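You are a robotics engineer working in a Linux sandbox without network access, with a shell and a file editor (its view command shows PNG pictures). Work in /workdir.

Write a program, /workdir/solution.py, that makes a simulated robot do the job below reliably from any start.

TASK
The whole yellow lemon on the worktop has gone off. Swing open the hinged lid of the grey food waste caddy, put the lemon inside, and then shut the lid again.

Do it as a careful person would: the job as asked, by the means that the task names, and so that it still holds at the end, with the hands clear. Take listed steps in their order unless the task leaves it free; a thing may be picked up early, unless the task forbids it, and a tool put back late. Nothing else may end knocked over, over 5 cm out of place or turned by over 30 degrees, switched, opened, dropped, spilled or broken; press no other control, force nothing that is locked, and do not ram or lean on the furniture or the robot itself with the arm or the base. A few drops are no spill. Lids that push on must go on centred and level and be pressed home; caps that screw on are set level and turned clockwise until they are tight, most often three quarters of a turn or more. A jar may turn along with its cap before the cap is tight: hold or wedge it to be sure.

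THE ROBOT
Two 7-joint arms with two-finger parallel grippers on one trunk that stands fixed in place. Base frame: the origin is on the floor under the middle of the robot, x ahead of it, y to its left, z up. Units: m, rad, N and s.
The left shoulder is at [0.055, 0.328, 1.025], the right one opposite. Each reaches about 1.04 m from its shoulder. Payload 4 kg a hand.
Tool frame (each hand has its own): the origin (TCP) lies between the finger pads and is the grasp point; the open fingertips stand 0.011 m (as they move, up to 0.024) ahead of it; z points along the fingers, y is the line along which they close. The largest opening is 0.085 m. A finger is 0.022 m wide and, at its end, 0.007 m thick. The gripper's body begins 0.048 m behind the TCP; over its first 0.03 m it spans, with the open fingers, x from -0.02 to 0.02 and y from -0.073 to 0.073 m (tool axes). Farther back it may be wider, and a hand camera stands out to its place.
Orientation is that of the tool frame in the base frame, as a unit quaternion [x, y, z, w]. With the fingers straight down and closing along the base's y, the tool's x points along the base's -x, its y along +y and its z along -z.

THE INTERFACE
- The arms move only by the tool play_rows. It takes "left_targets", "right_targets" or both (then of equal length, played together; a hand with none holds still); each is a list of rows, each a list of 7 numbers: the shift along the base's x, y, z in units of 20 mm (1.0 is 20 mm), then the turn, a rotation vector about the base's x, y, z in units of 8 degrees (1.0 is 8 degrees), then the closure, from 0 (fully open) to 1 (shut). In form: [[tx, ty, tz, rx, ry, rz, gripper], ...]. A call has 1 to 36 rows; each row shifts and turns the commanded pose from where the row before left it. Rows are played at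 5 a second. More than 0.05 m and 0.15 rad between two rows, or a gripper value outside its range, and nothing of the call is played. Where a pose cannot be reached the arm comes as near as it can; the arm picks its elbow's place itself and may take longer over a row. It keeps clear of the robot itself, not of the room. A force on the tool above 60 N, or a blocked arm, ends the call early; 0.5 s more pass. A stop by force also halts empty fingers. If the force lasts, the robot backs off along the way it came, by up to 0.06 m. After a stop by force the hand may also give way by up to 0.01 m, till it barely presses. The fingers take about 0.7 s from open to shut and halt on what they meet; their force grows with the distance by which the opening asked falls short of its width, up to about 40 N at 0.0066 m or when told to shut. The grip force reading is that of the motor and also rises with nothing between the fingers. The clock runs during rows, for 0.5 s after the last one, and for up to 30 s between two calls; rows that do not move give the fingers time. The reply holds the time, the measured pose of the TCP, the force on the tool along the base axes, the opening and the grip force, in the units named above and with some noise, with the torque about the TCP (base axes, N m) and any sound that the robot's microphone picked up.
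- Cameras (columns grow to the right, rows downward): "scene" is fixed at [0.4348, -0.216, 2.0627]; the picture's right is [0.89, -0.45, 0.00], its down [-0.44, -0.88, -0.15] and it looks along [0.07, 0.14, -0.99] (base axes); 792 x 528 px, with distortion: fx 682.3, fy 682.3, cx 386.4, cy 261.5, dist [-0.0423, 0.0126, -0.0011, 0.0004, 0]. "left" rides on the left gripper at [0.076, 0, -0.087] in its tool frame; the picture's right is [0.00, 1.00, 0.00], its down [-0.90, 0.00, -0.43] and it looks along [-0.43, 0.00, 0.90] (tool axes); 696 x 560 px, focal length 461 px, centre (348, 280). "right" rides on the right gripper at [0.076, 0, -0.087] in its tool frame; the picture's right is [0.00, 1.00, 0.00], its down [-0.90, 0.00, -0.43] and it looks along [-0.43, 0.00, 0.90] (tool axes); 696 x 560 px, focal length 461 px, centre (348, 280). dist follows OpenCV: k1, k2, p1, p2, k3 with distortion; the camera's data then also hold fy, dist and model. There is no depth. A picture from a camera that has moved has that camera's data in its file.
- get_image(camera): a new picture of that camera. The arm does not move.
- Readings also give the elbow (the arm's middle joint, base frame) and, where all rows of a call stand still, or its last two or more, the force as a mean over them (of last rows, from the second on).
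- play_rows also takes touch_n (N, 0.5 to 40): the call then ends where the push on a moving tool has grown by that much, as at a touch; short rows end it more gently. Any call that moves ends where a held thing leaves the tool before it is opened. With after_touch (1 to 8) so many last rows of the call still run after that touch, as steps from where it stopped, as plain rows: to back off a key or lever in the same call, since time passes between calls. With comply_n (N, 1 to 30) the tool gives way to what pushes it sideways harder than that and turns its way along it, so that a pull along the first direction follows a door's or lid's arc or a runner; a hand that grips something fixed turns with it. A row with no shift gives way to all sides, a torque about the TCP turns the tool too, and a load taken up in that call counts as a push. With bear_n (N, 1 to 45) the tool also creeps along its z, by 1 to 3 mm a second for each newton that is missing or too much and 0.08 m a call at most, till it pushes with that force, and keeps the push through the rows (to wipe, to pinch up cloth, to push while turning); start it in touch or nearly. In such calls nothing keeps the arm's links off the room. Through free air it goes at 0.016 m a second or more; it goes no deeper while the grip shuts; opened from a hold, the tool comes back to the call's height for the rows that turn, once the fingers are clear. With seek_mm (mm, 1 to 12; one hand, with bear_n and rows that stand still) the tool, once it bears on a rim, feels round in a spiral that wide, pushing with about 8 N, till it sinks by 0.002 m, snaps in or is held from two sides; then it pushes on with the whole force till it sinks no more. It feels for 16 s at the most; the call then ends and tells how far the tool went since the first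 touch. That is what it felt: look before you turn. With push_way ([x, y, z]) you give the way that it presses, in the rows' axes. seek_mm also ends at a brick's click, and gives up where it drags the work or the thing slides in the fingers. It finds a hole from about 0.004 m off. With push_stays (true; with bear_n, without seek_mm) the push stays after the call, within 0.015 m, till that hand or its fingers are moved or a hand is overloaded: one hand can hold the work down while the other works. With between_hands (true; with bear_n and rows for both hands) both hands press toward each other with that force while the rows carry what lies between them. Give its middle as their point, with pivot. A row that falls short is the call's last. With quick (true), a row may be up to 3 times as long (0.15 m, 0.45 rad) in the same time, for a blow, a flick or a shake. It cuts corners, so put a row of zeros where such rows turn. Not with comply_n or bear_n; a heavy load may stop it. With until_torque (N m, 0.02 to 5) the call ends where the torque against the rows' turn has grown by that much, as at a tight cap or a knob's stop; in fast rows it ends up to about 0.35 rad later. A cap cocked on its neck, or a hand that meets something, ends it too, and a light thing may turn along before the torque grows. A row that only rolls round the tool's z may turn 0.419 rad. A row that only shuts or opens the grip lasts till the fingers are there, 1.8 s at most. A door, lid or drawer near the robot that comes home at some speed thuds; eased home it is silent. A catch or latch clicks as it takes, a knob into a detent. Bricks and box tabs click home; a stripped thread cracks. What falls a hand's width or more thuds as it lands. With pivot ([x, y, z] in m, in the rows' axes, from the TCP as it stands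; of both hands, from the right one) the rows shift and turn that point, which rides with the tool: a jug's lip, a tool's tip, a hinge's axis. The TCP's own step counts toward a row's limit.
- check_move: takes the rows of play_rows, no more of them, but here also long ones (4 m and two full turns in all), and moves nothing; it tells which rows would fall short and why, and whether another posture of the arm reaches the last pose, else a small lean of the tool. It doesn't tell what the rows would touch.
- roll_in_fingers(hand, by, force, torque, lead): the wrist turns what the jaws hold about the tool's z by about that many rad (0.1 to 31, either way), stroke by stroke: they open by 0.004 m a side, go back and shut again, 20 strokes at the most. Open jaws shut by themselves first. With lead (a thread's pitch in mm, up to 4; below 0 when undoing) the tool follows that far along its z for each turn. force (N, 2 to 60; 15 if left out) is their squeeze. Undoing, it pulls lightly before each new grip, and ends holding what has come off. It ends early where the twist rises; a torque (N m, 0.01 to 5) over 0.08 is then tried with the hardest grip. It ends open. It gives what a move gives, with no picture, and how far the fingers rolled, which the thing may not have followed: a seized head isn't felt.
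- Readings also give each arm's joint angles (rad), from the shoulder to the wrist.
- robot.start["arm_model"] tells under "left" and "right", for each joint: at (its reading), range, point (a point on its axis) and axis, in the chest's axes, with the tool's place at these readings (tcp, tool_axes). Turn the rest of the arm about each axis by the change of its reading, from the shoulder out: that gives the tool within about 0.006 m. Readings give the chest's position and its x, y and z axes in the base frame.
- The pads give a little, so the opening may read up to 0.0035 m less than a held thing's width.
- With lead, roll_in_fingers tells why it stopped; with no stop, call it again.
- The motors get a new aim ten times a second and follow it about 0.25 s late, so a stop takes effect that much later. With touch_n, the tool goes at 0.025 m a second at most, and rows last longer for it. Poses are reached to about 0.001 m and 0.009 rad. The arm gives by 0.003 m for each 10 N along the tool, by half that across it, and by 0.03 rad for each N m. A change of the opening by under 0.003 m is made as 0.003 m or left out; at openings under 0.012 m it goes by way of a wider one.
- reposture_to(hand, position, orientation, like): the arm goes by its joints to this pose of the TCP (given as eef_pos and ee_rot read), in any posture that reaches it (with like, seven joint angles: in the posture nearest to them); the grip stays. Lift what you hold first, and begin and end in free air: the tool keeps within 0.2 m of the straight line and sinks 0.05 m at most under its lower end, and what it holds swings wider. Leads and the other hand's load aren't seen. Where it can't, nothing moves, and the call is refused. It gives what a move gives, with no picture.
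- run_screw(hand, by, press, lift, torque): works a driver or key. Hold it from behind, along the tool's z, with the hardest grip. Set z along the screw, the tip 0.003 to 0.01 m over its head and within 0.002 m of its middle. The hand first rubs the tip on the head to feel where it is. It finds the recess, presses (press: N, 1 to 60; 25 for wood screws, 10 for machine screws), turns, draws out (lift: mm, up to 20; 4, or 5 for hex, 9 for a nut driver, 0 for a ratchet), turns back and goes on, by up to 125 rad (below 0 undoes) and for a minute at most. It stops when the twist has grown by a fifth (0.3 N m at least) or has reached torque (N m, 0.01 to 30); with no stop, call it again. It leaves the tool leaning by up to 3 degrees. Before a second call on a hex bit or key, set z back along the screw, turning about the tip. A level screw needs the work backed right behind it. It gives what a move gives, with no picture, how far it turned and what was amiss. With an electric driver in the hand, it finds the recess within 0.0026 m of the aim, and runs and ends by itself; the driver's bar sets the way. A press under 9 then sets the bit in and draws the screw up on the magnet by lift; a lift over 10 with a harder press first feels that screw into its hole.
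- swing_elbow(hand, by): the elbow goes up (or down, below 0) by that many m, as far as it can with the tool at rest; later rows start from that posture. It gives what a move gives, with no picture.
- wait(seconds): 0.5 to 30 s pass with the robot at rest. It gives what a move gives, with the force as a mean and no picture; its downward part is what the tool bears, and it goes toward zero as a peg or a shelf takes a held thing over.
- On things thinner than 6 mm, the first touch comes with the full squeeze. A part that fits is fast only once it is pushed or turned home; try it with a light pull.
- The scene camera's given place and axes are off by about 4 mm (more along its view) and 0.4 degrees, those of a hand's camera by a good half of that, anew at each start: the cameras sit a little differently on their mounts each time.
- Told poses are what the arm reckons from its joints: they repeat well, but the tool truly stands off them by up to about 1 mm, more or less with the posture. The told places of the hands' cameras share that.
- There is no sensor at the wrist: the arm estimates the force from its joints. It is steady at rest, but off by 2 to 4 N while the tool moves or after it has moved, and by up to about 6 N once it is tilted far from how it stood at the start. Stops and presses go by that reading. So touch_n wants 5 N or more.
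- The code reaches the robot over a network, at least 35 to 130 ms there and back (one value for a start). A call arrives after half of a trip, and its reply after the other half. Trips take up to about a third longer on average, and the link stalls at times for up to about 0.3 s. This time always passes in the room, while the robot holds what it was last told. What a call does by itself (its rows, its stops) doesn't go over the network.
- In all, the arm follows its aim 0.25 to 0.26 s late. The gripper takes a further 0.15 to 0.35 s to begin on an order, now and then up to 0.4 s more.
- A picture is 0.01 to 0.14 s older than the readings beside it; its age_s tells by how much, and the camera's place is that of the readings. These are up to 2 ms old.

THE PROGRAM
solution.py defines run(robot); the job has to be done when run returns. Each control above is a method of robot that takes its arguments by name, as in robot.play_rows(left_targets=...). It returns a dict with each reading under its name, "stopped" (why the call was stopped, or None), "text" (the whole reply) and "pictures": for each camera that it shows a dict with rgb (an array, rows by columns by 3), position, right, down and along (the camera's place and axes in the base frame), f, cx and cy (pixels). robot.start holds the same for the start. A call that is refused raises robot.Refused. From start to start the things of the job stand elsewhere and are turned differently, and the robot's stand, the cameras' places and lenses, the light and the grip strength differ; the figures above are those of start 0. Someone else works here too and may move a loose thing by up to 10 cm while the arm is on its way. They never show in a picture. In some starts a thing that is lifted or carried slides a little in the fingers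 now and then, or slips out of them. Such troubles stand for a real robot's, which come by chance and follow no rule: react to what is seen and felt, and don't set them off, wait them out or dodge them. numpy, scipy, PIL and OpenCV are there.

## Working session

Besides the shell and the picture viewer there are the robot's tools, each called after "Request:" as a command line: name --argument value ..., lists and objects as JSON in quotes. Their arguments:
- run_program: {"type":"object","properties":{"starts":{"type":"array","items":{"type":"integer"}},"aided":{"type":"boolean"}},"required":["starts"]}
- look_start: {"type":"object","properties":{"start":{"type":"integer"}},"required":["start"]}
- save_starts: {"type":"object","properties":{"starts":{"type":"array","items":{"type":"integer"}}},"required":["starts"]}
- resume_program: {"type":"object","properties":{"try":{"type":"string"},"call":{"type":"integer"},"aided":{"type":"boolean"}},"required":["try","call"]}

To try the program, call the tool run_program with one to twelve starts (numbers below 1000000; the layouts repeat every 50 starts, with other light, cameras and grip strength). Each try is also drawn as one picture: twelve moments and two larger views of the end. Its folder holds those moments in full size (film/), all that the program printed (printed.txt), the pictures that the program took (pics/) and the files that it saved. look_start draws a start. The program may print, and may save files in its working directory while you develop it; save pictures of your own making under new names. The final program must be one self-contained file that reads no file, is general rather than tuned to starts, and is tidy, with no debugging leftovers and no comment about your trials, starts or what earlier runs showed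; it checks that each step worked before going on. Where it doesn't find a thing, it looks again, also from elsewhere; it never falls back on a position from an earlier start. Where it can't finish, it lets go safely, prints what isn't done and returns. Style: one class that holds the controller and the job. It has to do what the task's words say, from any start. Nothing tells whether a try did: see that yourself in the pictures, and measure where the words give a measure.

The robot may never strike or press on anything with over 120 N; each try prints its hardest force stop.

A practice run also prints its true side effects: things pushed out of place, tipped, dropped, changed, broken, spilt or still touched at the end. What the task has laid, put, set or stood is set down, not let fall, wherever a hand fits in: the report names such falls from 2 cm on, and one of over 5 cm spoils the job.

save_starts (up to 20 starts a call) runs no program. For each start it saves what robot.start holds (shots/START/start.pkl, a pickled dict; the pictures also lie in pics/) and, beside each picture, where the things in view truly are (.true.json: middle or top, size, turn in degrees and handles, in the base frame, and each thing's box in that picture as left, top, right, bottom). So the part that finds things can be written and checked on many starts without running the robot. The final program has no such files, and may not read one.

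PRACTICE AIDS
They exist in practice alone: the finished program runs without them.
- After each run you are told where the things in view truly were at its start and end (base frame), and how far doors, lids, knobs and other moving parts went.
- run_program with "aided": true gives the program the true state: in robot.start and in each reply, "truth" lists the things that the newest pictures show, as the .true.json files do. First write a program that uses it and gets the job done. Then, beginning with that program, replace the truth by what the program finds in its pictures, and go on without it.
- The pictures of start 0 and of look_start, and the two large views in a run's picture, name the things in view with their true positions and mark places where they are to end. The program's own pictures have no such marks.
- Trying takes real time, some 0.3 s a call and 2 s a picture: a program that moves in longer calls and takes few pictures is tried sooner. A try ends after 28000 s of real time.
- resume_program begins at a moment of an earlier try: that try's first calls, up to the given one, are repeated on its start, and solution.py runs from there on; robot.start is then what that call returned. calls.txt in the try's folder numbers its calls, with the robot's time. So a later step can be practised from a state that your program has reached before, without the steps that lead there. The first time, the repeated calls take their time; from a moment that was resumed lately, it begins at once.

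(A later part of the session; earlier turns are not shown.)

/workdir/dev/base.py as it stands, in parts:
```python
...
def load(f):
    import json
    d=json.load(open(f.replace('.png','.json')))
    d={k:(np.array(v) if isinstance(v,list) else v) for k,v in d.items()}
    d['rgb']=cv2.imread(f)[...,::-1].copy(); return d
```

```bash
cd /workdir; cat dev/vis1.py; cat dev/tab.py; cat dev/mont.py; cat solution.py | tail -80; python3 dev/tab.py
```

```text
from vis0 import *
o=pickle.load(open('/workdir/runs/008_start2/calls.pkl','rb')) if 0 else None
D=[]
for s in range(30):
    d=pickle.load(open(f'/workdir/shots/{s}/start.pkl','rb'))
    for h in('left','right'):
        pic=d['pictures'][h]; p=np.array(d[h+'_eef_pos']); R=Rot.from_quat(d[h+'_ee_rot']).as_matrix(); w=d[h+'_gripper_width']
        loc=dict(pic,position=R.T@(pic['position']-p),**{k:R.T@pic[k] for k in('right','down','along')})
        D.append((loc,w,grads(loc,1.2)))
def model(m,w):
    hw,y0,y1,y2,zt,zr,c=m/1000
    S=[((hw,y1,-.024),(hw,y1,.005),8),((hw,y2,-.024),(hw,y2,.005),8),((-hw,y0,-.024),(-hw,y0,.005),8),((-.007,y0,zt),(.007,y0,zt),6),
     ((hw,.002,zr),(hw,.006,zr),5),((hw-c,.001,zt-c),(hw-c,.006,zt-c),6),((-.009,y0,zr),(.009,y0,zr),6)]
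    P,T=lines(S); P=P+[0,w/2,0]; k=np.array([1,-1,1])
    return np.vstack([P,P*k]),np.vstack([T,T*k])
m=np.array([11,0,1.3,6.6,11,-26.5,1.2])
for it in range(5):
    X=[];gs=[]
    for loc,w,G in D:
        P,T=model(m,w); x,g=fit(loc,P,T,loc['position'],np.array([.002]*3+[.004]*3),(4,2,1)); X.append(x); gs.append(g.mean())
    X=np.array(X); print(m,X.mean(0)*1000,X.std(0)*1000,np.mean(gs),np.min(gs))
    def cost(m):
        t=0
        for (loc,w,G),x in zip(D,X):
            P,T=model(m,w); R=Rot.from_rotvec(x[3:]).as_matrix(); o=loc['position']
            t-=support(loc,G,(P-o)@R.T+o+x[:3],T@R.T).mean()
        return t
    m=minimize(cost,m,method='Nelder-Mead',options=dict(maxfev=200,initial_simplex=np.vstack([m,m+0.3*np.eye(7)]))).x
o=pickle.load(open('/workdir/runs/007_start1/hand.pkl','rb'))
import json,pickle,glob,numpy as np,cv2,sys
ss=sorted(int(p.split('/')[1]) for p in glob.glob('shots/*'))
for s in ss:
    t={x['name']:x for x in json.load(open(f'shots/{s}/pics/000_scene.true.json'))['things']}
    d=pickle.load(open(f'shots/{s}/start.pkl','rb'))
    c=t.get('food waste caddy'); l=t.get('food waste caddy lid'); h=t.get('food waste caddy handle'); le=t.get('lemon')
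    print(s,[k for k in t if k not in('food waste caddy','food waste caddy lid','food waste caddy handle','lemon')])
    if c: print('  caddy',c['centre'],c['size'],c['yaw'],c['foot_top_z'])
    if l:
        v=np.array(l['handles'][0])-l['pivot']
        print('  lid',l['centre'],'h',l['handles'],'piv',l['pivot'],'dir %.0f len %.3f'%(np.degrees(np.arctan2(v[1],v[0])),np.linalg.norm(v)),l['now'],l['shut_open'])
    if h: print('  handle',h['handles'],h['pivot'],h['axis'],h['now'],h['shut_open'])
    if le: print('  lemon',le['centre'],le['top_z'], le.get('corners'))
    print('  cam',d['pictures']['scene']['position'],d['pictures']['scene']['f'],d['left_eef_pos'],d['right_eef_pos'])
import cv2,numpy as np,sys
def mont(files,out,cols=3,w=660):
    ims=[]
    for f in files:
        im=cv2.imread(f) if isinstance(f,str) else f
        im=cv2.resize(im,(w,int(im.shape[0]*w/im.shape[1])),interpolation=cv2.INTER_AREA)
        if isinstance(f,str): cv2.putText(im,f[-40:],(5,15),0,0.45,(0,255,255),1)
        ims.append(im)
    H=max(i.shape[0] for i in ims)
    ims=[np.pad(i,((0,H-i.shape[0]),(0,0),(0,0))) for i in ims]
    while len(ims)%cols: ims.append(np.zeros_like(ims[0]))
    cv2.imwrite(out,np.vstack([np.hstack(ims[i:i+cols]) for i in range(0,len(ims),cols)]))
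if __name__=='__main__':
    mont(sys.argv[4:],sys.argv[1],int(sys.argv[2]),int(sys.argv[3]))
            e=np.hstack([p-x,0.3*Rot.from_matrix(R@Q.transpose(0,2,1)).as_rotvec()])
            J=np.concatenate([np.cross(A,x[:,None]-P),0.3*A],2).transpose(0,2,1)
            dq=(J.transpose(0,2,1)@np.linalg.solve(J@J.transpose(0,2,1)+4e-4*np.eye(6),e[...,None]))[...,0]
            dq/=np.maximum(1,np.abs(dq).max(1,keepdims=True)/0.5)
            q=np.clip(q+dq,s.lo+margin,s.hi-margin)
        return q,np.linalg.norm(e,axis=1)
    def best(s,p,R,q0,n=200):
        rng=np.random.default_rng(0)
        q,e=s.ik(p,R,rng.uniform(s.lo,s.hi,(n,7)))
        q=q[e<1e-3]
        if not len(q): return None
        P=s.fk(q)[2]
        marg=np.minimum(q-s.lo,s.hi-q)
        cost=-3*P[:,3,2]+ (np.maximum(0,0.7-marg)**2).sum(1)*2+0.03*np.abs(q-q0).sum(1)
        return q[cost.argmin()]
def go(b,h,p,R):
    k=Kin(b.r.start['arm_model'][h]) if not hasattr(b,'kin') else b.kin[h]
    q=k.best(p,R,np.array(b.st[h+'_joint angles']))
    if q is None: print('no ik',p); return
    try:
        r=b.upd(b.r.reposture_to(hand=h,position=[float(x) for x in p],orientation=[float(x) for x in Rot.from_matrix(R).as_quat()],like=[float(x) for x in q]))
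        print('go',h,q,'->',r[h+'_joint angles'],b.pose(h)[0]-p,r['stopped'],r['time_s'])
    except b.r.Refused as e: print('refused',e)

def proj(pic,P):
    d=np.asarray(P)-pic['position']; z=d@pic['along']; x=d@pic['right']/z; y=d@pic['down']/z
    if pic.get('dist') is not None:
        k1,k2,p1,p2,k3=pic['dist']; r=x*x+y*y; g=1+r*(k1+r*(k2+r*k3))
        x,y=x*g+2*p1*x*y+p2*(r+2*x*x),y*g+p1*(r+2*y*y)+2*p2*x*y
    return np.stack([pic['cx']+pic['f']*x,pic['cy']+pic.get('fy',pic['f'])*y],-1)
def rect(pic,o,u,v,ur,vr,res=0.0005,grid=0.01,gain=1.0):
    a=np.arange(ur[0],ur[1],res); c=np.arange(vr[0],vr[1],res)
    P=o+a[None,:,None]*u+c[:,None,None]*v
    m=proj(pic,P).astype(np.float32)
    im=cv2.remap(pic['rgb'],m[...,0],m[...,1],cv2.INTER_CUBIC)[...,::-1].copy()
    im=(255*(im/255.)**gain).astype(np.uint8)
    if grid:
        ov=im.copy()
        for k in range(int(np.ceil(ur[0]/grid)),int(ur[1]/grid)+1):
            x=int(round((k*grid-ur[0])/res)); cv2.line(ov,(x,0),(x,len(c)),(0,0,255) if k%5==0 else (0,255,0),1)
            if k%2==0: cv2.putText(im,'%d'%round(k*grid*1000),(x-10,12),0,0.4,(255,0,0),1); cv2.putText(ov,'%d'%round(k*grid*1000),(x-10,12),0,0.4,(255,0,0),1)
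        for k in range(int(np.ceil(vr[0]/grid)),int(vr[1]/grid)+1):
            y=int(round((k*grid-vr[0])/res)); cv2.line(ov,(0,y),(len(a),y),(0,0,255) if k%5==0 else (0,255,0),1)
            if k%2==0: cv2.putText(im,'%d'%round(k*grid*1000),(0,y+4),0,0.4,(255,0,0),1); cv2.putText(ov,'%d'%round(k*grid*1000),(0,y+4),0,0.4,(255,0,0),1)
        im=cv2.addWeighted(im,0.75,ov,0.25,0)
    return im

def load(f):
    import json
    d=json.load(open(f.replace('.png','.json')))
    d={k:(np.array(v) if isinstance(v,list) else v) for k,v in d.items()}
    d['rgb']=cv2.imread(f)[...,::-1].copy(); return d
def run(robot):
    b=B(robot)
    d=pickle.load(open('/workdir/shots/2/start.pkl','rb')) if False else None
    print('arm_model' in robot.start)
    c=np.array([0.649,0.058,0.9]); f=unit([-0.05,-1,0]); s=np.cross(UP,f)
    def rep(t,cam='left'):
        b.pic('scene'); b.pic(cam); print(t,b.truth['lemon'],b.truth['food waste caddy']['centre'],b.st['left_gripper_width'],b.st['left_grasp_force'])
    b.move('right',[0.45,-0.35,1.25])
    lem=np.array([0.606,0.3,0.928])
    R=frame(-UP,[1,0,0])
    b.move('left',b.pose('left')[0]+UP*0.1)
    go(b,'left',np.array([0.5,0.36,1.2]),R)
    b.move('left',lem+UP*0.12,R); rep('above')
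    b.move('left',lem+UP*0.012,R); rep('at')
    r=b.move('left',lem+UP*0.012,R,g=1); print([l for l in r['text'].split('\n') if not l.startswith(('right','chest','left_e','left_j','left_f'))]); rep('grip')
    b.move('left',lem+UP*0.05,R); rep('lift')
    r=b.move('left',lem+UP*0.005,R,step=0.004,touch_n=6); print([l for l in r['text'].split('\n') if not l.startswith(('right','chest','left_e','left_j','left_f'))]); rep('down')
    b.move('left',b.pose('left')[0],R,g=0.15); rep('open')
    b.move('left',lem+UP*0.12,R,g=0); b.upd(robot.wait(seconds=3)); rep('above')
    lem=np.array(b.truth['lemon']['centre'])
    b.move('left',lem+UP*0.012,R)
    b.move('left',lem+UP*0.012,R,g=1)
    b.move('left',[0.5,0.3,1.2],R)
    b.move('left',[0.45,0.06,1.2],R)
    b.move('left',c-0.021*s+UP*0.25,frame(-UP,s)); rep('over')
    r=b.move('left',c-0.021*s+UP*0.12,frame(-UP,s),step=0.01); rep('in')
    r=b.move('left',c-0.021*s+UP*0.12,g=0.15); print([l for l in r['text'].split('\n') if not l.startswith(('right','chest','left_e','left_j','left_f'))]); r=b.upd(robot.wait(seconds=1)); print([l for l in r['text'].split('\n') if not l.startswith(('right','chest','left_e','left_j','left_f'))]); rep('rel')
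    b.move('left',c-0.021*s+UP*0.3); rep('out')
0 []
  caddy [0.577, -0.186, 0.994] [0.216, 0.19, 0.188] 118.0 [0.9, 1.088]
  lid [0.578, -0.186, 1.095] h [[0.666, -0.139, 1.093]] piv [0.493, -0.231, 1.089] dir 28 len 0.196 -0.0 [0.0, 108.0]
  handle [[0.465, -0.245, 1.051]] [0.577, -0.186, 1.06] [-0.47, 0.88, 0.0] -94.0 [-94.0, 94.0]
  lemon [0.528, 0.049, 0.928] 0.957 [[0.571, 0.032, 0.929], [0.54, 0.075, 0.926], [0.492, 0.063, 0.928], [0.511, 0.025, 0.93]]
  cam [ 0.4348 -0.216   2.0627] 682.3 [0.3739, 0.335, 1.1292] [0.3738, -0.3359, 1.1291]
1 []
  caddy [0.71, -0.32, 0.994] [0.216, 0.19, 0.188] 7.0 [0.9, 1.088]
  lid [0.71, -0.321, 1.095] h [[0.723, -0.42, 1.093]] piv [0.698, -0.226, 1.089] dir -83 len 0.196 -0.0 [0.0, 108.0]
  handle [[0.693, -0.194, 1.051]] [0.71, -0.32, 1.06] [0.99, 0.13, 0.0] -94.0 [-94.0, 94.0]
  lemon [0.617, 0.178, 0.928] 0.957 [[0.655, 0.176, 0.928], [0.625, 0.206, 0.93], [0.57, 0.18, 0.929], [0.613, 0.149, 0.926]]
  cam [ 0.6891 -0.146   2.1363] 632.2 [0.3739, 0.3354, 1.1295] [0.3741, -0.3348, 1.1293]
2 []
  caddy [0.649, 0.058, 0.994] [0.216, 0.19, 0.188] -3.0 [0.9, 1.088]
  lid [0.649, 0.057, 1.095] h [[0.644, -0.043, 1.093]] piv [0.654, 0.153, 1.089] dir -93 len 0.196 -0.0 [0.0, 108.0]
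  handle [[0.655, 0.185, 1.051]] [0.649, 0.058, 1.06] [1.0, -0.05, 0.0] -94.0 [-94.0, 94.0]
  lemon [0.606, 0.3, 0.928] 0.957 [[0.653, 0.298, 0.929], [0.61, 0.329, 0.926], [0.568, 0.302, 0.928], [0.598, 0.272, 0.93]]
  cam [ 0.5204 -0.2937  2.0546] 682.3 [0.3739, 0.335, 1.1296] [0.3738, -0.3355, 1.1294]
3 []
  caddy [0.604, -0.206, 0.994] [0.216, 0.19, 0.188] -65.0 [0.9, 1.088]
  lid [0.603, -0.206, 1.095] h [[0.512, -0.248, 1.093]] piv [0.69, -0.166, 1.089] dir -155 len 0.196 -0.0 [0.0, 108.0]
  handle [[0.719, -0.153, 1.051]] [0.604, -0.206, 1.06] [0.42, -0.91, 0.0] -94.0 [-94.0, 94.0]
  lemon [0.715, 0.252, 0.928] 0.957 [[0.741, 0.265, 0.926], [0.695, 0.285, 0.928], [0.686, 0.246, 0.925], [0.74, 0.213, 0.929]]
  cam [0.5507 0.128  2.1048] 537.7 [0.3736, 0.3355, 1.1292] [0.3736, -0.335, 1.1295]
4 []
  caddy [0.663, -0.243, 0.994] [0.216, 0.19, 0.188] -45.0 [0.9, 1.088]
  lid [0.662, -0.244, 1.095] h [[0.592, -0.314, 1.093]] piv [0.73, -0.176, 1.089] dir -135 len 0.195 -0.0 [0.0, 108.0]
  handle [[0.753, -0.153, 1.051]] [0.663, -0.243, 1.06] [0.71, -0.71, 0.0] -94.0 [-94.0, 94.0]
  lemon [0.725, 0.184, 0.928] 0.957 [[0.749, 0.168, 0.926], [0.744, 0.217, 0.928], [0.703, 0.203, 0.93], [0.702, 0.143, 0.929]]
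  cam [0.7518 0.2244 2.0761] 556.1 [0.3737, 0.3352, 1.1294] [0.3739, -0.3356, 1.1294]
5 []
  caddy [0.583, -0.306, 0.994] [0.216, 0.19, 0.188] 31.0 [0.9, 1.088]
  lid [0.584, -0.307, 1.095] h [[0.635, -0.392, 1.093]] piv [0.534, -0.225, 1.089] dir -59 len 0.195 -0.0 [0.0, 108.0]
  handle [[0.517, -0.198, 1.051]] [0.583, -0.306, 1.06] [0.85, 0.52, 0.0] -94.0 [-94.0, 94.0]
  lemon [0.538, 0.221, 0.928] 0.957 [[0.566, 0.214, 0.93], [0.539, 0.267, 0.929], [0.509, 0.224, 0.926], [0.537, 0.182, 0.928]]
  cam [ 0.7795 -0.0251  2.1038] 682.3 [0.3734, 0.3366, 1.1291] [0.3741, -0.3353, 1.1291]
6 []
  caddy [0.607, -0.362, 0.994] [0.216, 0.19, 0.188] -127.0 [0.9, 1.088]
  lid [0.606, -0.361, 1.095] h [[0.526, -0.301, 1.093]] piv [0.683, -0.419, 1.089] dir 143 len 0.196 -0.0 [0.0, 108.0]
  handle [[0.708, -0.438, 1.051]] [0.607, -0.362, 1.06] [-0.6, -0.8, 0.0] -94.0 [-94.0, 94.0]
  lemon [0.601, 0.109, 0.928] 0.957 [[0.63, 0.11, 0.93], [0.588, 0.153, 0.929], [0.573, 0.103, 0.926], [0.612, 0.072, 0.928]]
  cam [ 0.4539 -0.241   2.1618] 682.3 [0.3741, 0.3354, 1.1298] [0.3734, -0.3356, 1.1292]
7 ['sponge', 'greasy plate']
  caddy [0.424, -0.527, 0.995] [0.216, 0.19, 0.188] 144.0 [0.9, 1.09]
  lid [0.424, -0.526, 1.096] h [[0.483, -0.445, 1.094]] piv [0.367, -0.603, 1.09] dir 54 len 0.196 -0.0 [0.0, 108.0]
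  handle [[0.348, -0.629, 1.052]] [0.423, -0.527, 1.061] [-0.81, 0.59, -0.01] -94.0 [-94.0, 94.0]
  lemon [0.669, -0.226, 0.928] 0.957 [[0.671, -0.255, 0.93], [0.713, -0.211, 0.929], [0.662, -0.198, 0.926], [0.632, -0.238, 0.928]]
  cam [ 0.6619 -0.2747  2.2092] 629.4 [0.3732, 0.335, 1.1293] [0.1637, -0.6556, 1.1295]
8 []
  caddy [0.679, -0.261, 0.994] [0.216, 0.19, 0.188] -70.0 [0.9, 1.088]
  lid [0.678, -0.261, 1.095] h [[0.584, -0.295, 1.093]] piv [0.768, -0.229, 1.089] dir -160 len 0.196 -0.0 [0.0, 108.0]
  handle [[0.798, -0.219, 1.051]] [0.679, -0.261, 1.06] [0.34, -0.94, 0.0] -94.0 [-94.0, 94.0]
  lemon [0.701, 0.103, 0.928] 0.957 [[0.727, 0.09, 0.93], [0.712, 0.148, 0.929], [0.674, 0.112, 0.926], [0.692, 0.065, 0.928]]
  cam [ 0.7322 -0.0825  2.118 ] 642.2 [0.3736, 0.3359, 1.1297] [0.3739, -0.3352, 1.1289]
9 []
  caddy [0.673, -0.41, 0.995] [0.216, 0.19, 0.188] 7.0 [0.9, 1.09]
  lid [0.672, -0.411, 1.096] h [[0.685, -0.511, 1.094]] piv [0.66, -0.316, 1.09] dir -83 len 0.197 -0.0 [0.0, 108.0]
  lemon [0.632, 0.069, 0.928] 0.957 [[0.675, 0.052, 0.929], [0.644, 0.095, 0.926], [0.596, 0.083, 0.928], [0.615, 0.045, 0.93]]
  cam [ 0.5876 -0.1735  2.2653] 533.4 [0.3736, 0.3358, 1.1298] [0.183, -0.6576, 1.1298]
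10 []
  caddy [0.618, -0.091, 0.995] [0.216, 0.19, 0.188] -127.0 [0.9, 1.09]
  lid [0.616, -0.091, 1.096] h [[0.536, -0.032, 1.095]] piv [0.693, -0.149, 1.091] dir 143 len 0.196 -0.0 [0.0, 108.0]
  handle [[0.719, -0.167, 1.052]] [0.617, -0.092, 1.061] [-0.6, -0.8, -0.01] -94.0 [-94.0, 94.0]
  lemon [0.553, 0.35, 0.928] 0.957 [[0.581, 0.354, 0.926], [0.545, 0.388, 0.928], [0.525, 0.346, 0.927], [0.562, 0.305, 0.929]]
  cam [0.7871 0.0136 2.0923] 664.2 [0.3739, 0.3356, 1.1291] [0.3732, -0.3356, 1.1292]
11 []
  caddy [0.569, -0.12, 0.994] [0.216, 0.19, 0.188] -49.0 [0.9, 1.088]
  lid [0.568, -0.121, 1.095] h [[0.493, -0.186, 1.093]] piv [0.641, -0.058, 1.089] dir -139 len 0.196 -0.0 [0.0, 108.0]
  handle [[0.665, -0.037, 1.051]] [0.569, -0.12, 1.06] [0.66, -0.75, 0.0] -94.0 [-94.0, 94.0]
  lemon [0.607, 0.331, 0.928] 0.957 [[0.636, 0.326, 0.926], [0.61, 0.369, 0.928], [0.58, 0.34, 0.93], [0.604, 0.284, 0.929]]
  cam [ 0.3661 -0.0553  2.1259] 597.8 [0.3735, 0.3358, 1.1293] [0.3739, -0.3349, 1.1289]
12 []
  caddy [0.586, -0.249, 0.994] [0.216, 0.19, 0.188] 28.0 [0.9, 1.088]
  lid [0.586, -0.25, 1.095] h [[0.634, -0.338, 1.093]] piv [0.541, -0.166, 1.089] dir -62 len 0.196 -0.0 [0.0, 108.0]
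  handle [[0.526, -0.138, 1.051]] [0.586, -0.249, 1.06] [0.88, 0.48, 0.0] -94.0 [-94.0, 94.0]
  lemon [0.492, 0.137, 0.928] 0.957 [[0.521, 0.134, 0.925], [0.48, 0.182, 0.929], [0.463, 0.132, 0.926], [0.501, 0.099, 0.928]]
  cam [ 0.2663 -0.186   2.0892] 682.3 [0.3737, 0.3354, 1.1292] [0.3732, -0.3351, 1.1293]
13 []
  caddy [0.632, -0.196, 0.994] [0.216, 0.19, 0.188] 138.0 [0.9, 1.088]
  lid [0.633, -0.195, 1.095] h [[0.7, -0.121, 1.093]] piv [0.568, -0.266, 1.089] dir 48 len 0.196 -0.0 [0.0, 108.0]
  handle [[0.547, -0.29, 1.051]] [0.632, -0.196, 1.06] [-0.74, 0.67, 0.0] -94.0 [-94.0, 94.0]
  lemon [0.651, 0.268, 0.928] 0.957 [[0.698, 0.264, 0.929], [0.656, 0.297, 0.926], [0.613, 0.272, 0.928], [0.642, 0.241, 0.93]]
  cam [0.8186 0.1168 2.0552] 530.0 [0.374, 0.3345, 1.1295] [0.3738, -0.3355, 1.1291]
14 []
  caddy [0.557, -0.276, 0.994] [0.216, 0.19, 0.188] -1.0 [0.9, 1.088]
  lid [0.557, -0.277, 1.095] h [[0.556, -0.377, 1.093]] piv [0.558, -0.181, 1.089] dir -91 len 0.196 -0.0 [0.0, 108.0]
  handle [[0.559, -0.149, 1.051]] [0.557, -0.276, 1.06] [1.0, -0.01, 0.0] -94.0 [-94.0, 94.0]
  lemon [0.528, 0.035, 0.928] 0.957 [[0.552, 0.051, 0.926], [0.504, 0.065, 0.928], [0.502, 0.022, 0.93], [0.558, -0.001, 0.929]]
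  cam [ 0.7903 -0.0318  2.0437] 682.3 [0.3737, 0.3352, 1.1293] [0.4991, -0.3352, 1.1296]
15 []
  caddy [0.555, -0.264, 0.994] [0.216, 0.19, 0.188] 22.0 [0.9, 1.088]
  lid [0.555, -0.265, 1.095] h [[0.593, -0.357, 1.093]] piv [0.519, -0.176, 1.089] dir -68 len 0.196 -0.0 [0.0, 108.0]
  handle [[0.507, -0.147, 1.051]] [0.555, -0.264, 1.06] [0.92, 0.38, 0.0] -94.0 [-94.0, 94.0]
  lemon [0.503, 0.32, 0.928] 0.957 [[0.541, 0.328, 0.928], [0.504, 0.349, 0.93], [0.458, 0.31, 0.929], [0.507, 0.292, 0.926]]
  cam [0.7225 0.1402 2.0977] 582.4 [0.3742, 0.3352, 1.1295] [0.3741, -0.3353, 1.1295]
16 []
  caddy [0.654, -0.069, 0.994] [0.216, 0.19, 0.188] 98.0 [0.9, 1.088]
  lid [0.655, -0.069, 1.095] h [[0.754, -0.054, 1.093]] piv [0.56, -0.083, 1.089] dir 9 len 0.196 -0.0 [0.0, 108.0]
  handle [[0.529, -0.088, 1.051]] [0.654, -0.069, 1.06] [-0.15, 0.99, 0.0] -94.0 [-94.0, 94.0]
  lemon [0.683, 0.112, 0.928] 0.957 [[0.726, 0.097, 0.929], [0.695, 0.139, 0.926], [0.646, 0.126, 0.928], [0.666, 0.088, 0.93]]
  cam [0.4403 0.1828 2.0465] 682.3 [0.3737, 0.3362, 1.1293] [0.3734, -0.3352, 1.1291]
17 []
  caddy [0.644, -0.15, 0.994] [0.216, 0.19, 0.188] 78.0 [0.9, 1.088]
  lid [0.645, -0.15, 1.095] h [[0.743, -0.172, 1.093]] piv [0.551, -0.13, 1.089] dir -12 len 0.197 -0.0 [0.0, 108.0]
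  handle [[0.52, -0.123, 1.051]] [0.644, -0.15, 1.06] [0.21, 0.98, 0.0] -94.0 [-94.0, 94.0]
  lemon [0.619, 0.309, 0.928] 0.957 [[0.647, 0.303, 0.93], [0.618, 0.355, 0.929], [0.59, 0.311, 0.926], [0.619, 0.27, 0.928]]
  cam [0.7785 0.0492 2.0904] 659.0 [0.3743, 0.3355, 1.1299] [0.3736, -0.3351, 1.1293]
18 []
  caddy [0.609, -0.197, 0.994] [0.216, 0.19, 0.188] 15.0 [0.9, 1.088]
  lid [0.609, -0.198, 1.095] h [[0.636, -0.294, 1.093]] piv [0.584, -0.105, 1.089] dir -75 len 0.196 -0.0 [0.0, 108.0]
  handle [[0.575, -0.075, 1.051]] [0.609, -0.197, 1.06] [0.96, 0.27, 0.0] -94.0 [-94.0, 94.0]
  lemon [0.714, 0.091, 0.928] 0.957 [[0.74, 0.077, 0.93], [0.726, 0.136, 0.929], [0.687, 0.101, 0.926], [0.704, 0.054, 0.928]]
  cam [ 0.773  -0.2447  2.0071] 544.1 [0.3741, 0.335, 1.1293] [0.3737, -0.3355, 1.129]
19 []
  caddy [0.58, -0.258, 0.994] [0.216, 0.19, 0.188] 16.0 [0.9, 1.088]
  lid [0.58, -0.259, 1.095] h [[0.608, -0.355, 1.093]] piv [0.554, -0.167, 1.089] dir -74 len 0.196 -0.0 [0.0, 108.0]
  handle [[0.545, -0.136, 1.051]] [0.58, -0.258, 1.06] [0.96, 0.28, 0.0] -94.0 [-94.0, 94.0]
  lemon [0.506, 0.17, 0.928] 0.957 [[0.54, 0.201, 0.929], [0.488, 0.193, 0.926], [0.476, 0.145, 0.928], [0.516, 0.142, 0.925]]
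  cam [0.5179 0.1215 2.1094] 645.9 [0.3739, 0.3356, 1.1292] [0.3733, -0.3353, 1.1293]
20 []
  caddy [0.653, -0.122, 0.994] [0.216, 0.19, 0.188] 41.0 [0.9, 1.088]
  lid [0.654, -0.123, 1.095] h [[0.719, -0.199, 1.093]] piv [0.591, -0.05, 1.089] dir -49 len 0.196 -0.0 [0.0, 108.0]
  handle [[0.571, -0.026, 1.051]] [0.653, -0.122, 1.06] [0.76, 0.65, 0.0] -94.0 [-94.0, 94.0]
  lemon [0.574, 0.077, 0.928] 0.957 [[0.603, 0.074, 0.93], [0.566, 0.123, 0.929], [0.545, 0.074, 0.926], [0.58, 0.039, 0.928]]
  cam [ 0.7347 -0.1088  2.0516] 543.1 [0.374, 0.3356, 1.1294] [0.3736, -0.3351, 1.1296]
21 []
  caddy [0.64, -0.154, 0.994] [0.216, 0.19, 0.188] 48.0 [0.9, 1.088]
  lid [0.641, -0.155, 1.095] h [[0.715, -0.222, 1.093]] piv [0.57, -0.09, 1.089] dir -42 len 0.196 -0.0 [0.0, 108.0]
  handle [[0.546, -0.069, 1.051]] [0.64, -0.154, 1.06] [0.67, 0.74, 0.0] -94.0 [-94.0, 94.0]
  lemon [0.689, 0.331, 0.928] 0.957 [[0.731, 0.352, 0.929], [0.678, 0.358, 0.926], [0.654, 0.315, 0.928], [0.695, 0.303, 0.93]]
  cam [0.6851 0.1314 2.1136] 524.3 [0.3736, 0.3356, 1.1297] [0.3732, -0.3353, 1.1295]
22 []
  caddy [0.606, 0.013, 0.994] [0.216, 0.19, 0.188] -109.0 [0.9, 1.088]
  lid [0.605, 0.013, 1.095] h [[0.51, 0.045, 1.093]] piv [0.696, -0.017, 1.089] dir 162 len 0.196 -0.0 [0.0, 108.0]
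  lemon [0.537, 0.389, 0.928] 0.957 [[0.583, 0.394, 0.929], [0.536, 0.417, 0.926], [0.498, 0.384, 0.928], [0.533, 0.36, 0.93]]
  cam [ 0.3924 -0.0261  2.1351] 674.2 [0.3739, 0.3359, 1.13] [0.3736, -0.3353, 1.1292]
23 []
  caddy [0.71, -0.222, 0.994] [0.216, 0.19, 0.188] -65.0 [0.9, 1.088]
  lid [0.709, -0.222, 1.095] h [[0.619, -0.265, 1.093]] piv [0.796, -0.181, 1.089] dir -155 len 0.196 -0.0 [0.0, 108.0]
  lemon [0.737, 0.393, 0.928] 0.957 [[0.769, 0.427, 0.929], [0.718, 0.415, 0.926], [0.71, 0.366, 0.928], [0.752, 0.369, 0.93]]
  cam [0.5775 0.1521 2.1599] 457.9 [0.3738, 0.3352, 1.1293] [0.3738, -0.3361, 1.1295]
24 []
  caddy [0.662, -0.237, 0.994] [0.216, 0.19, 0.188] -39.0 [0.9, 1.088]
  lid [0.661, -0.238, 1.095] h [[0.599, -0.316, 1.093]] piv [0.721, -0.163, 1.089] dir -129 len 0.196 -0.0 [0.0, 108.0]
  handle [[0.741, -0.138, 1.051]] [0.662, -0.237, 1.06] [0.78, -0.62, 0.0] -94.0 [-94.0, 94.0]
  lemon [0.666, 0.405, 0.928] 0.957 [[0.711, 0.397, 0.929], [0.673, 0.433, 0.926], [0.628, 0.413, 0.928], [0.654, 0.379, 0.93]]
  cam [0.8604 0.1041 2.1246] 643.0 [0.3746, 0.336, 1.1299] [0.3737, -0.3349, 1.129]
25 []
  caddy [0.561, -0.266, 0.994] [0.216, 0.19, 0.188] 114.0 [0.9, 1.088]
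  lid [0.562, -0.266, 1.095] h [[0.653, -0.225, 1.093]] piv [0.474, -0.305, 1.089] dir 24 len 0.196 -0.0 [0.0, 108.0]
  handle [[0.445, -0.318, 1.051]] [0.561, -0.266, 1.06] [-0.41, 0.91, 0.0] -94.0 [-94.0, 94.0]
  lemon [0.535, 0.058, 0.928] 0.957 [[0.581, 0.061, 0.929], [0.535, 0.087, 0.926], [0.496, 0.056, 0.928], [0.53, 0.029, 0.93]]
  cam [ 0.3485 -0.0292  2.1153] 583.0 [0.3734, 0.335, 1.1299] [0.3736, -0.335, 1.1293]
26 []
  caddy [0.691, -0.221, 0.995] [0.216, 0.19, 0.188] 94.0 [0.9, 1.09]
  lid [0.691, -0.221, 1.096] h [[0.791, -0.215, 1.096]] piv [0.595, -0.227, 1.089] dir 4 len 0.196 -0.0 [0.0, 108.0]
  handle [[0.564, -0.229, 1.05]] [0.69, -0.221, 1.061] [-0.06, 1.0, 0.0] -94.0 [-94.0, 94.0]
  lemon [0.592, 0.04, 0.928] 0.957 [[0.619, 0.031, 0.93], [0.596, 0.087, 0.929], [0.563, 0.046, 0.926], [0.587, 0.002, 0.928]]
  cam [0.6783 0.1221 2.0891] 682.3 [0.3737, 0.335, 1.1295] [0.3739, -0.3353, 1.1295]
27 []
  caddy [0.648, -0.356, 0.994] [0.216, 0.19, 0.188] 173.0 [0.9, 1.088]
  lid [0.648, -0.355, 1.095] h [[0.66, -0.256, 1.093]] piv [0.637, -0.45, 1.089] dir 83 len 0.195 -0.0 [0.0, 108.0]
  handle [[0.633, -0.482, 1.051]] [0.648, -0.356, 1.06] [-0.99, 0.11, 0.0] -94.0 [-94.0, 94.0]
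  lemon [0.706, 0.12, 0.928] 0.957 [[0.73, 0.135, 0.93], [0.672, 0.152, 0.929], [0.684, 0.101, 0.926], [0.733, 0.093, 0.928]]
  cam [0.9176 0.0676 2.0668] 558.7 [0.3739, 0.3353, 1.1297] [0.3738, -0.3349, 1.1292]
28 []
  caddy [0.666, -0.286, 0.994] [0.216, 0.19, 0.188] 116.0 [0.9, 1.088]
  lid [0.667, -0.286, 1.095] h [[0.757, -0.242, 1.093]] piv [0.58, -0.327, 1.089] dir 26 len 0.196 -0.0 [0.0, 108.0]
  handle [[0.552, -0.341, 1.051]] [0.666, -0.286, 1.06] [-0.43, 0.9, 0.0] -94.0 [-94.0, 94.0]
  lemon [0.64, 0.354, 0.928] 0.957 [[0.669, 0.355, 0.926], [0.636, 0.393, 0.928], [0.611, 0.353, 0.927], [0.644, 0.308, 0.929]]
  cam [ 0.8319 -0.1419  2.1292] 610.4 [0.3741, 0.3351, 1.1293] [0.3735, -0.3353, 1.1291]
29 []
  caddy [0.665, -0.31, 0.994] [0.216, 0.19, 0.188] -112.0 [0.9, 1.088]
  lid [0.664, -0.31, 1.095] h [[0.572, -0.272, 1.093]] piv [0.753, -0.346, 1.089] dir 158 len 0.196 -0.0 [0.0, 108.0]
  handle [[0.782, -0.358, 1.051]] [0.665, -0.31, 1.06] [-0.38, -0.92, 0.0] -94.0 [-94.0, 94.0]
  lemon [0.582, 0.191, 0.928] 0.957 [[0.621, 0.195, 0.928], [0.586, 0.219, 0.93], [0.536, 0.185, 0.929], [0.583, 0.162, 0.926]]
  cam [0.6986 0.0088 2.1421] 667.4 [0.3736, 0.3353, 1.1293] [0.3743, -0.3356, 1.1291]
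```

View /workdir/start0/pics/000_scene.png

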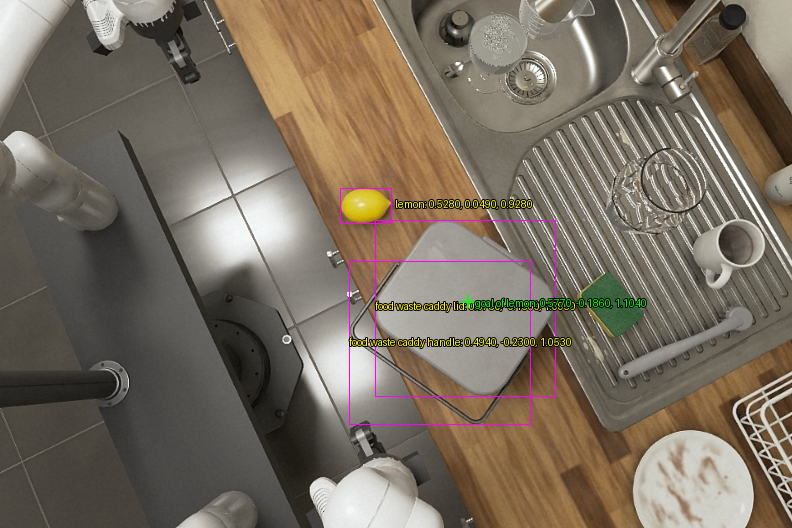

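```bash
cd /workdir; python3 dev/mont.py dev/m0.png 3 660 shots/{7,9,16,20,26,23}/pics/000_scene.png; ls runs/*/pics | head -100; python3 -c "
import pickle
d=pickle.load(open('shots/0/start.pkl','rb'))
print(d['arm_model']); print(d.keys())"
```

```text
runs/002_start1/pics:
000_left.json
000_left.png
000_right.json
000_right.png
000_scene.json
000_scene.png

runs/004_start2/pics:
000_left.json
000_left.png
000_right.json
000_right.png
000_scene.json
000_scene.png
002_right.json
002_right.png
004_right.json
004_right.png
005_scene.json
005_scene.png
007_right.json
007_right.png
009_right.json
009_right.png
011_right.json
011_right.png
013_right.json
013_right.png

runs/005_start2/pics:
000_left.json
000_left.png
000_right.json
000_right.png
000_scene.json
000_scene.png
004_right.json
004_right.png
006_right.json
006_right.png
007_scene.json
007_scene.png
009_right.json
009_right.png
011_right.json
011_right.png
014_right.json
014_right.png
016_right.json
016_right.png
017_scene.json
017_scene.png

runs/006_start1/pics:
000_left.json
000_left.png
000_right.json
000_right.png
000_scene.json
000_scene.png
008_right.json
008_right.png
012_right.json
012_right.png
015_right.json
015_right.png
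019_right.json
019_right.png
023_right.json
023_right.png
026_right.json
026_right.png
030_right.json
030_right.png
033_right.json
033_right.png
037_right.json
037_right.png
041_right.json
041_right.png
045_right.json
045_right.png

runs/007_start1/pics:
000_left.json
000_left.png
000_right.json
000_right.png
000_scene.json
000_scene.png
009_right.json
009_right.png
013_right.json
013_right.png
016_right.json
016_right.png
020_right.json
020_right.png
024_right.json
{'left': {'at': [-1.89892, -0.35413, -1.35874, 1.568, -0.34767, 1.64497, -2.61415], 'range': [[-3.05433, 3.05433], [-2.19911, 2.19911], [-3.05433, 3.05433], [0.03491, 2.53073], [-3.05433, 3.05433], [-2.04204, 2.04204], [-3.05433, 3.05433]], 'point': [[0.06, 0.33, -0.1284], [0.0549, 0.3283, 0.0], [0.0724, 0.2571, 0.1973], [0.0991, 0.183, 0.3925], [0.2819, 0.2823, 0.4061], [0.3733, 0.3352, 0.4141], [0.3737, 0.3351, 0.2466]], 'axis': [[0.0, 0.0, -1.0], [-0.9466, -0.3223, 0.0], [0.1118, -0.3283, 0.9379], [-0.4948, 0.8002, 0.3391], [0.8621, 0.5011, 0.0756], [-0.5024, 0.8646, -0.0006], [0.0016, 0.0002, -1.0]], 'slides': [False, False, False, False, False, False, False], 'tcp': [0.3739, 0.3351, 0.1046], 'tool_axes': [[-1.0, 0.0009, -0.0016], [0.0009, 1.0, 0.0002], [0.0016, 0.0002, -1.0]]}, 'right': {'at': [1.82003, -0.48293, 1.22452, 1.62106, 0.45588, 1.68407, 2.56057], 'range': [[-3.05433, 3.05433], [-2.19911, 2.19911], [-3.05433, 3.05433], [0.03491, 2.53073], [-3.05433, 3.05433], [-2.04204, 2.04204], [-3.05433, 3.05433]], 'point': [[0.06, -0.33, -0.1284], [0.0652, -0.3287, 0.0], [0.0955, -0.4218, 0.1863], [0.1162, -0.5119, 0.3754], [0.2859, -0.3936, 0.4017], [0.3738, -0.3357, 0.4137], [0.3738, -0.3357, 0.2462]], 'axis': [[0.0, 0.0, 1.0], [-0.9691, -0.2466, 0.0], [-0.1145, 0.45, -0.8856], [-0.5343, 0.7237, 0.4368],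 [-0.8307, -0.5452, -0.1129], [-0.5486, 0.8361, -0.0007], [-0.0004, 0.0006, 1.0]], 'slides': [False, False, False, False, False, False, False], 'tcp': [0.3738, -0.3358, 0.1042], 'tool_axes': [[-1.0, 0.0004, -0.0004], [0.0004, 1.0, -0.0006], [0.0004, -0.0006, -1.0]]}}
dict_keys(['stopped', 'text', 'time_s', 'left_eef_pos', 'left_ee_rot', 'left_wrist_force', 'left_ft_torque', 'left_gripper_width', 'left_grasp_force', 'left_joint angles', 'left_elbow', 'right_eef_pos', 'right_ee_rot', 'right_wrist_force', 'right_ft_torque', 'right_gripper_width', 'right_grasp_force', 'right_joint angles', 'right_elbow', 'chest position', 'chest axes', 'pictures', 'arm_model'])
```

View /workdir/dev/m0.png

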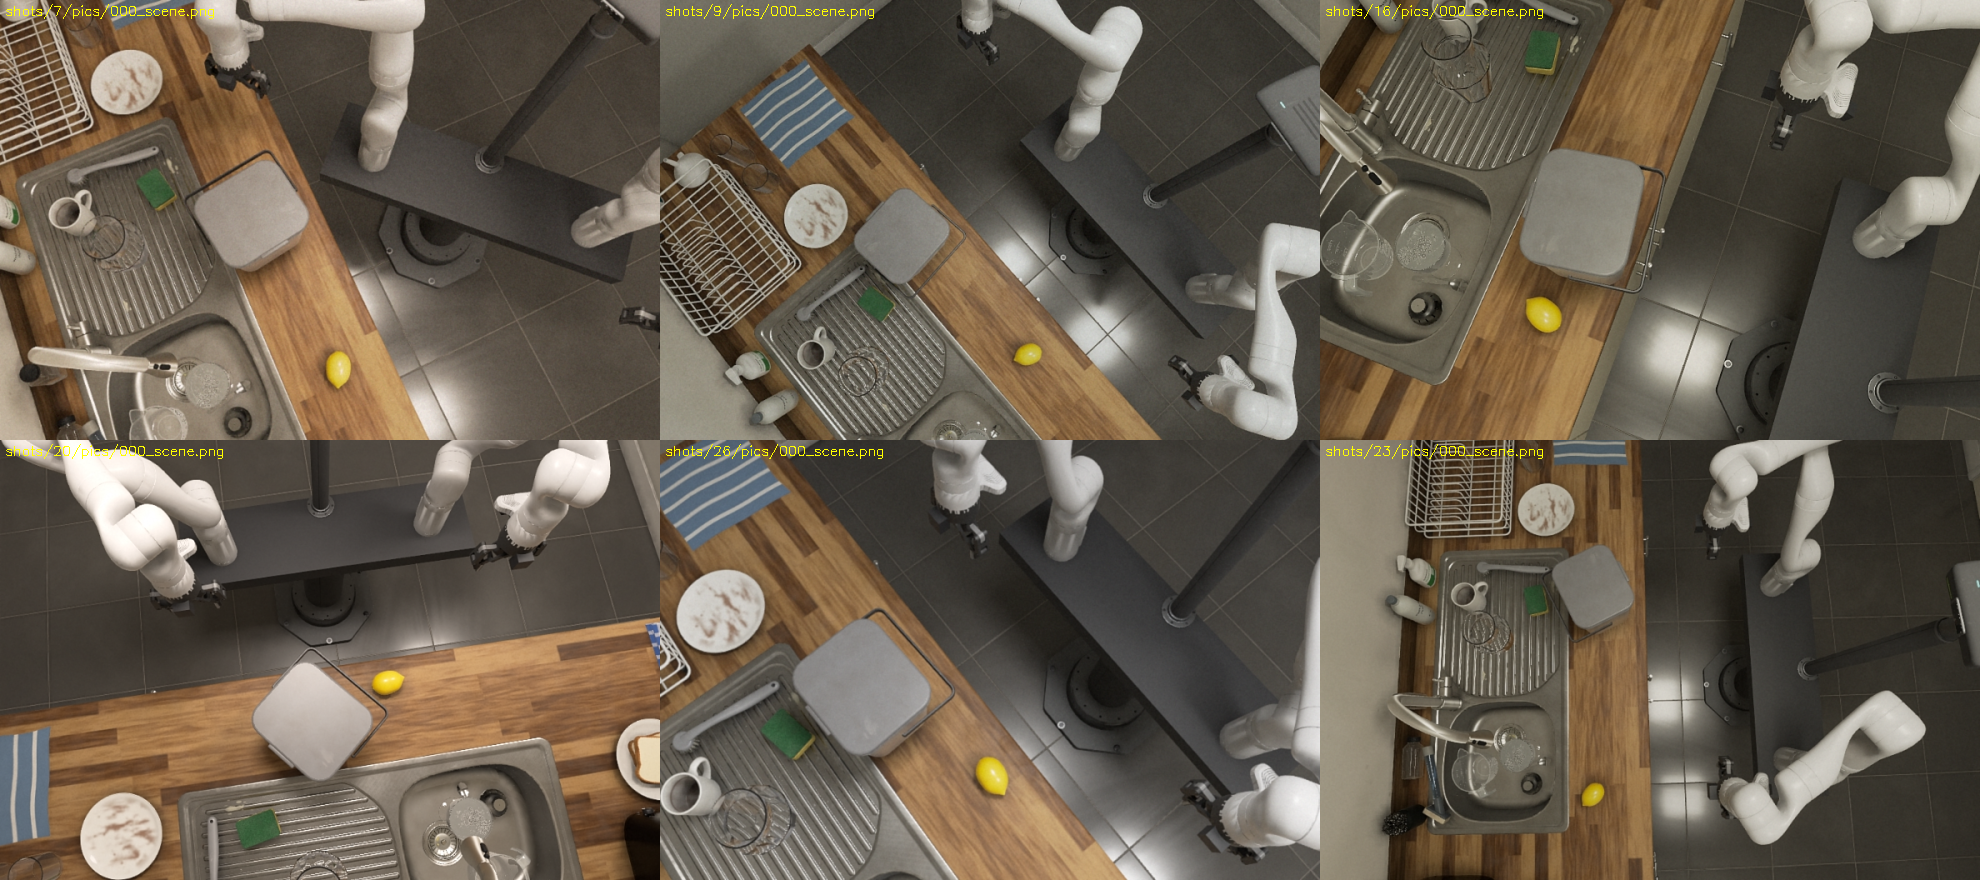

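```bash
cd /workdir; ls runs/005_start2/pics/*.png runs/008_start2/pics/*.png runs/009_start2/pics/*.png; python3 dev/mont.py dev/m0.png 4 490 runs/005_start2/pics/0{04,06,09,11,14,16}_right.png runs/004_start2/pics/0{02,04,07,09,11,13}_right.png
```

```text
runs/005_start2/pics/000_left.png
runs/005_start2/pics/000_right.png
runs/005_start2/pics/000_scene.png
runs/005_start2/pics/004_right.png
runs/005_start2/pics/006_right.png
runs/005_start2/pics/007_scene.png
runs/005_start2/pics/009_right.png
runs/005_start2/pics/011_right.png
runs/005_start2/pics/014_right.png
runs/005_start2/pics/016_right.png
runs/005_start2/pics/017_scene.png
runs/008_start2/pics/000_left.png
runs/008_start2/pics/000_right.png
runs/008_start2/pics/000_scene.png
runs/008_start2/pics/005_scene.png
runs/008_start2/pics/006_right.png
runs/008_start2/pics/008_scene.png
runs/008_start2/pics/009_right.png
runs/008_start2/pics/011_scene.png
runs/008_start2/pics/012_right.png
runs/008_start2/pics/014_scene.png
runs/008_start2/pics/015_right.png
runs/008_start2/pics/017_scene.png
runs/008_start2/pics/018_right.png
runs/008_start2/pics/020_scene.png
runs/008_start2/pics/021_right.png
runs/008_start2/pics/023_scene.png
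runs/008_start2/pics/024_right.png
runs/008_start2/pics/026_scene.png
runs/008_start2/pics/027_right.png
runs/008_start2/pics/029_scene.png
runs/008_start2/pics/030_right.png
runs/008_start2/pics/032_scene.png
runs/008_start2/pics/033_right.png
runs/008_start2/pics/035_scene.png
runs/008_start2/pics/036_right.png
runs/008_start2/pics/038_scene.png
runs/008_start2/pics/039_right.png
runs/008_start2/pics/041_scene.png
runs/008_start2/pics/042_right.png
runs/008_start2/pics/044_scene.png
runs/008_start2/pics/045_right.png
runs/008_start2/pics/047_scene.png
runs/008_start2/pics/048_right.png
runs/008_start2/pics/050_scene.png
runs/008_start2/pics/051_right.png
runs/008_start2/pics/053_scene.png
runs/008_start2/pics/054_right.png
runs/008_start2/pics/056_scene.png
runs/008_start2/pics/057_right.png
runs/009_start2/pics/063_right.png
runs/009_start2/pics/070_scene.png
runs/009_start2/pics/071_left.png
runs/009_start2/pics/073_scene.png
runs/009_start2/pics/074_left.png
runs/009_start2/pics/076_scene.png
runs/009_start2/pics/077_left.png
runs/009_start2/pics/079_scene.png
runs/009_start2/pics/080_left.png
runs/009_start2/pics/084_scene.png
runs/009_start2/pics/085_left.png
runs/009_start2/pics/087_scene.png
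runs/009_start2/pics/088_left.png
runs/009_start2/pics/091_scene.png
runs/009_start2/pics/092_left.png
runs/009_start2/pics/098_scene.png
runs/009_start2/pics/099_left.png
runs/009_start2/pics/102_scene.png
runs/009_start2/pics/103_left.png
runs/009_start2/pics/106_scene.png
runs/009_start2/pics/107_left.png
runs/009_start2/pics/109_scene.png
runs/009_start2/pics/110_left.png
```

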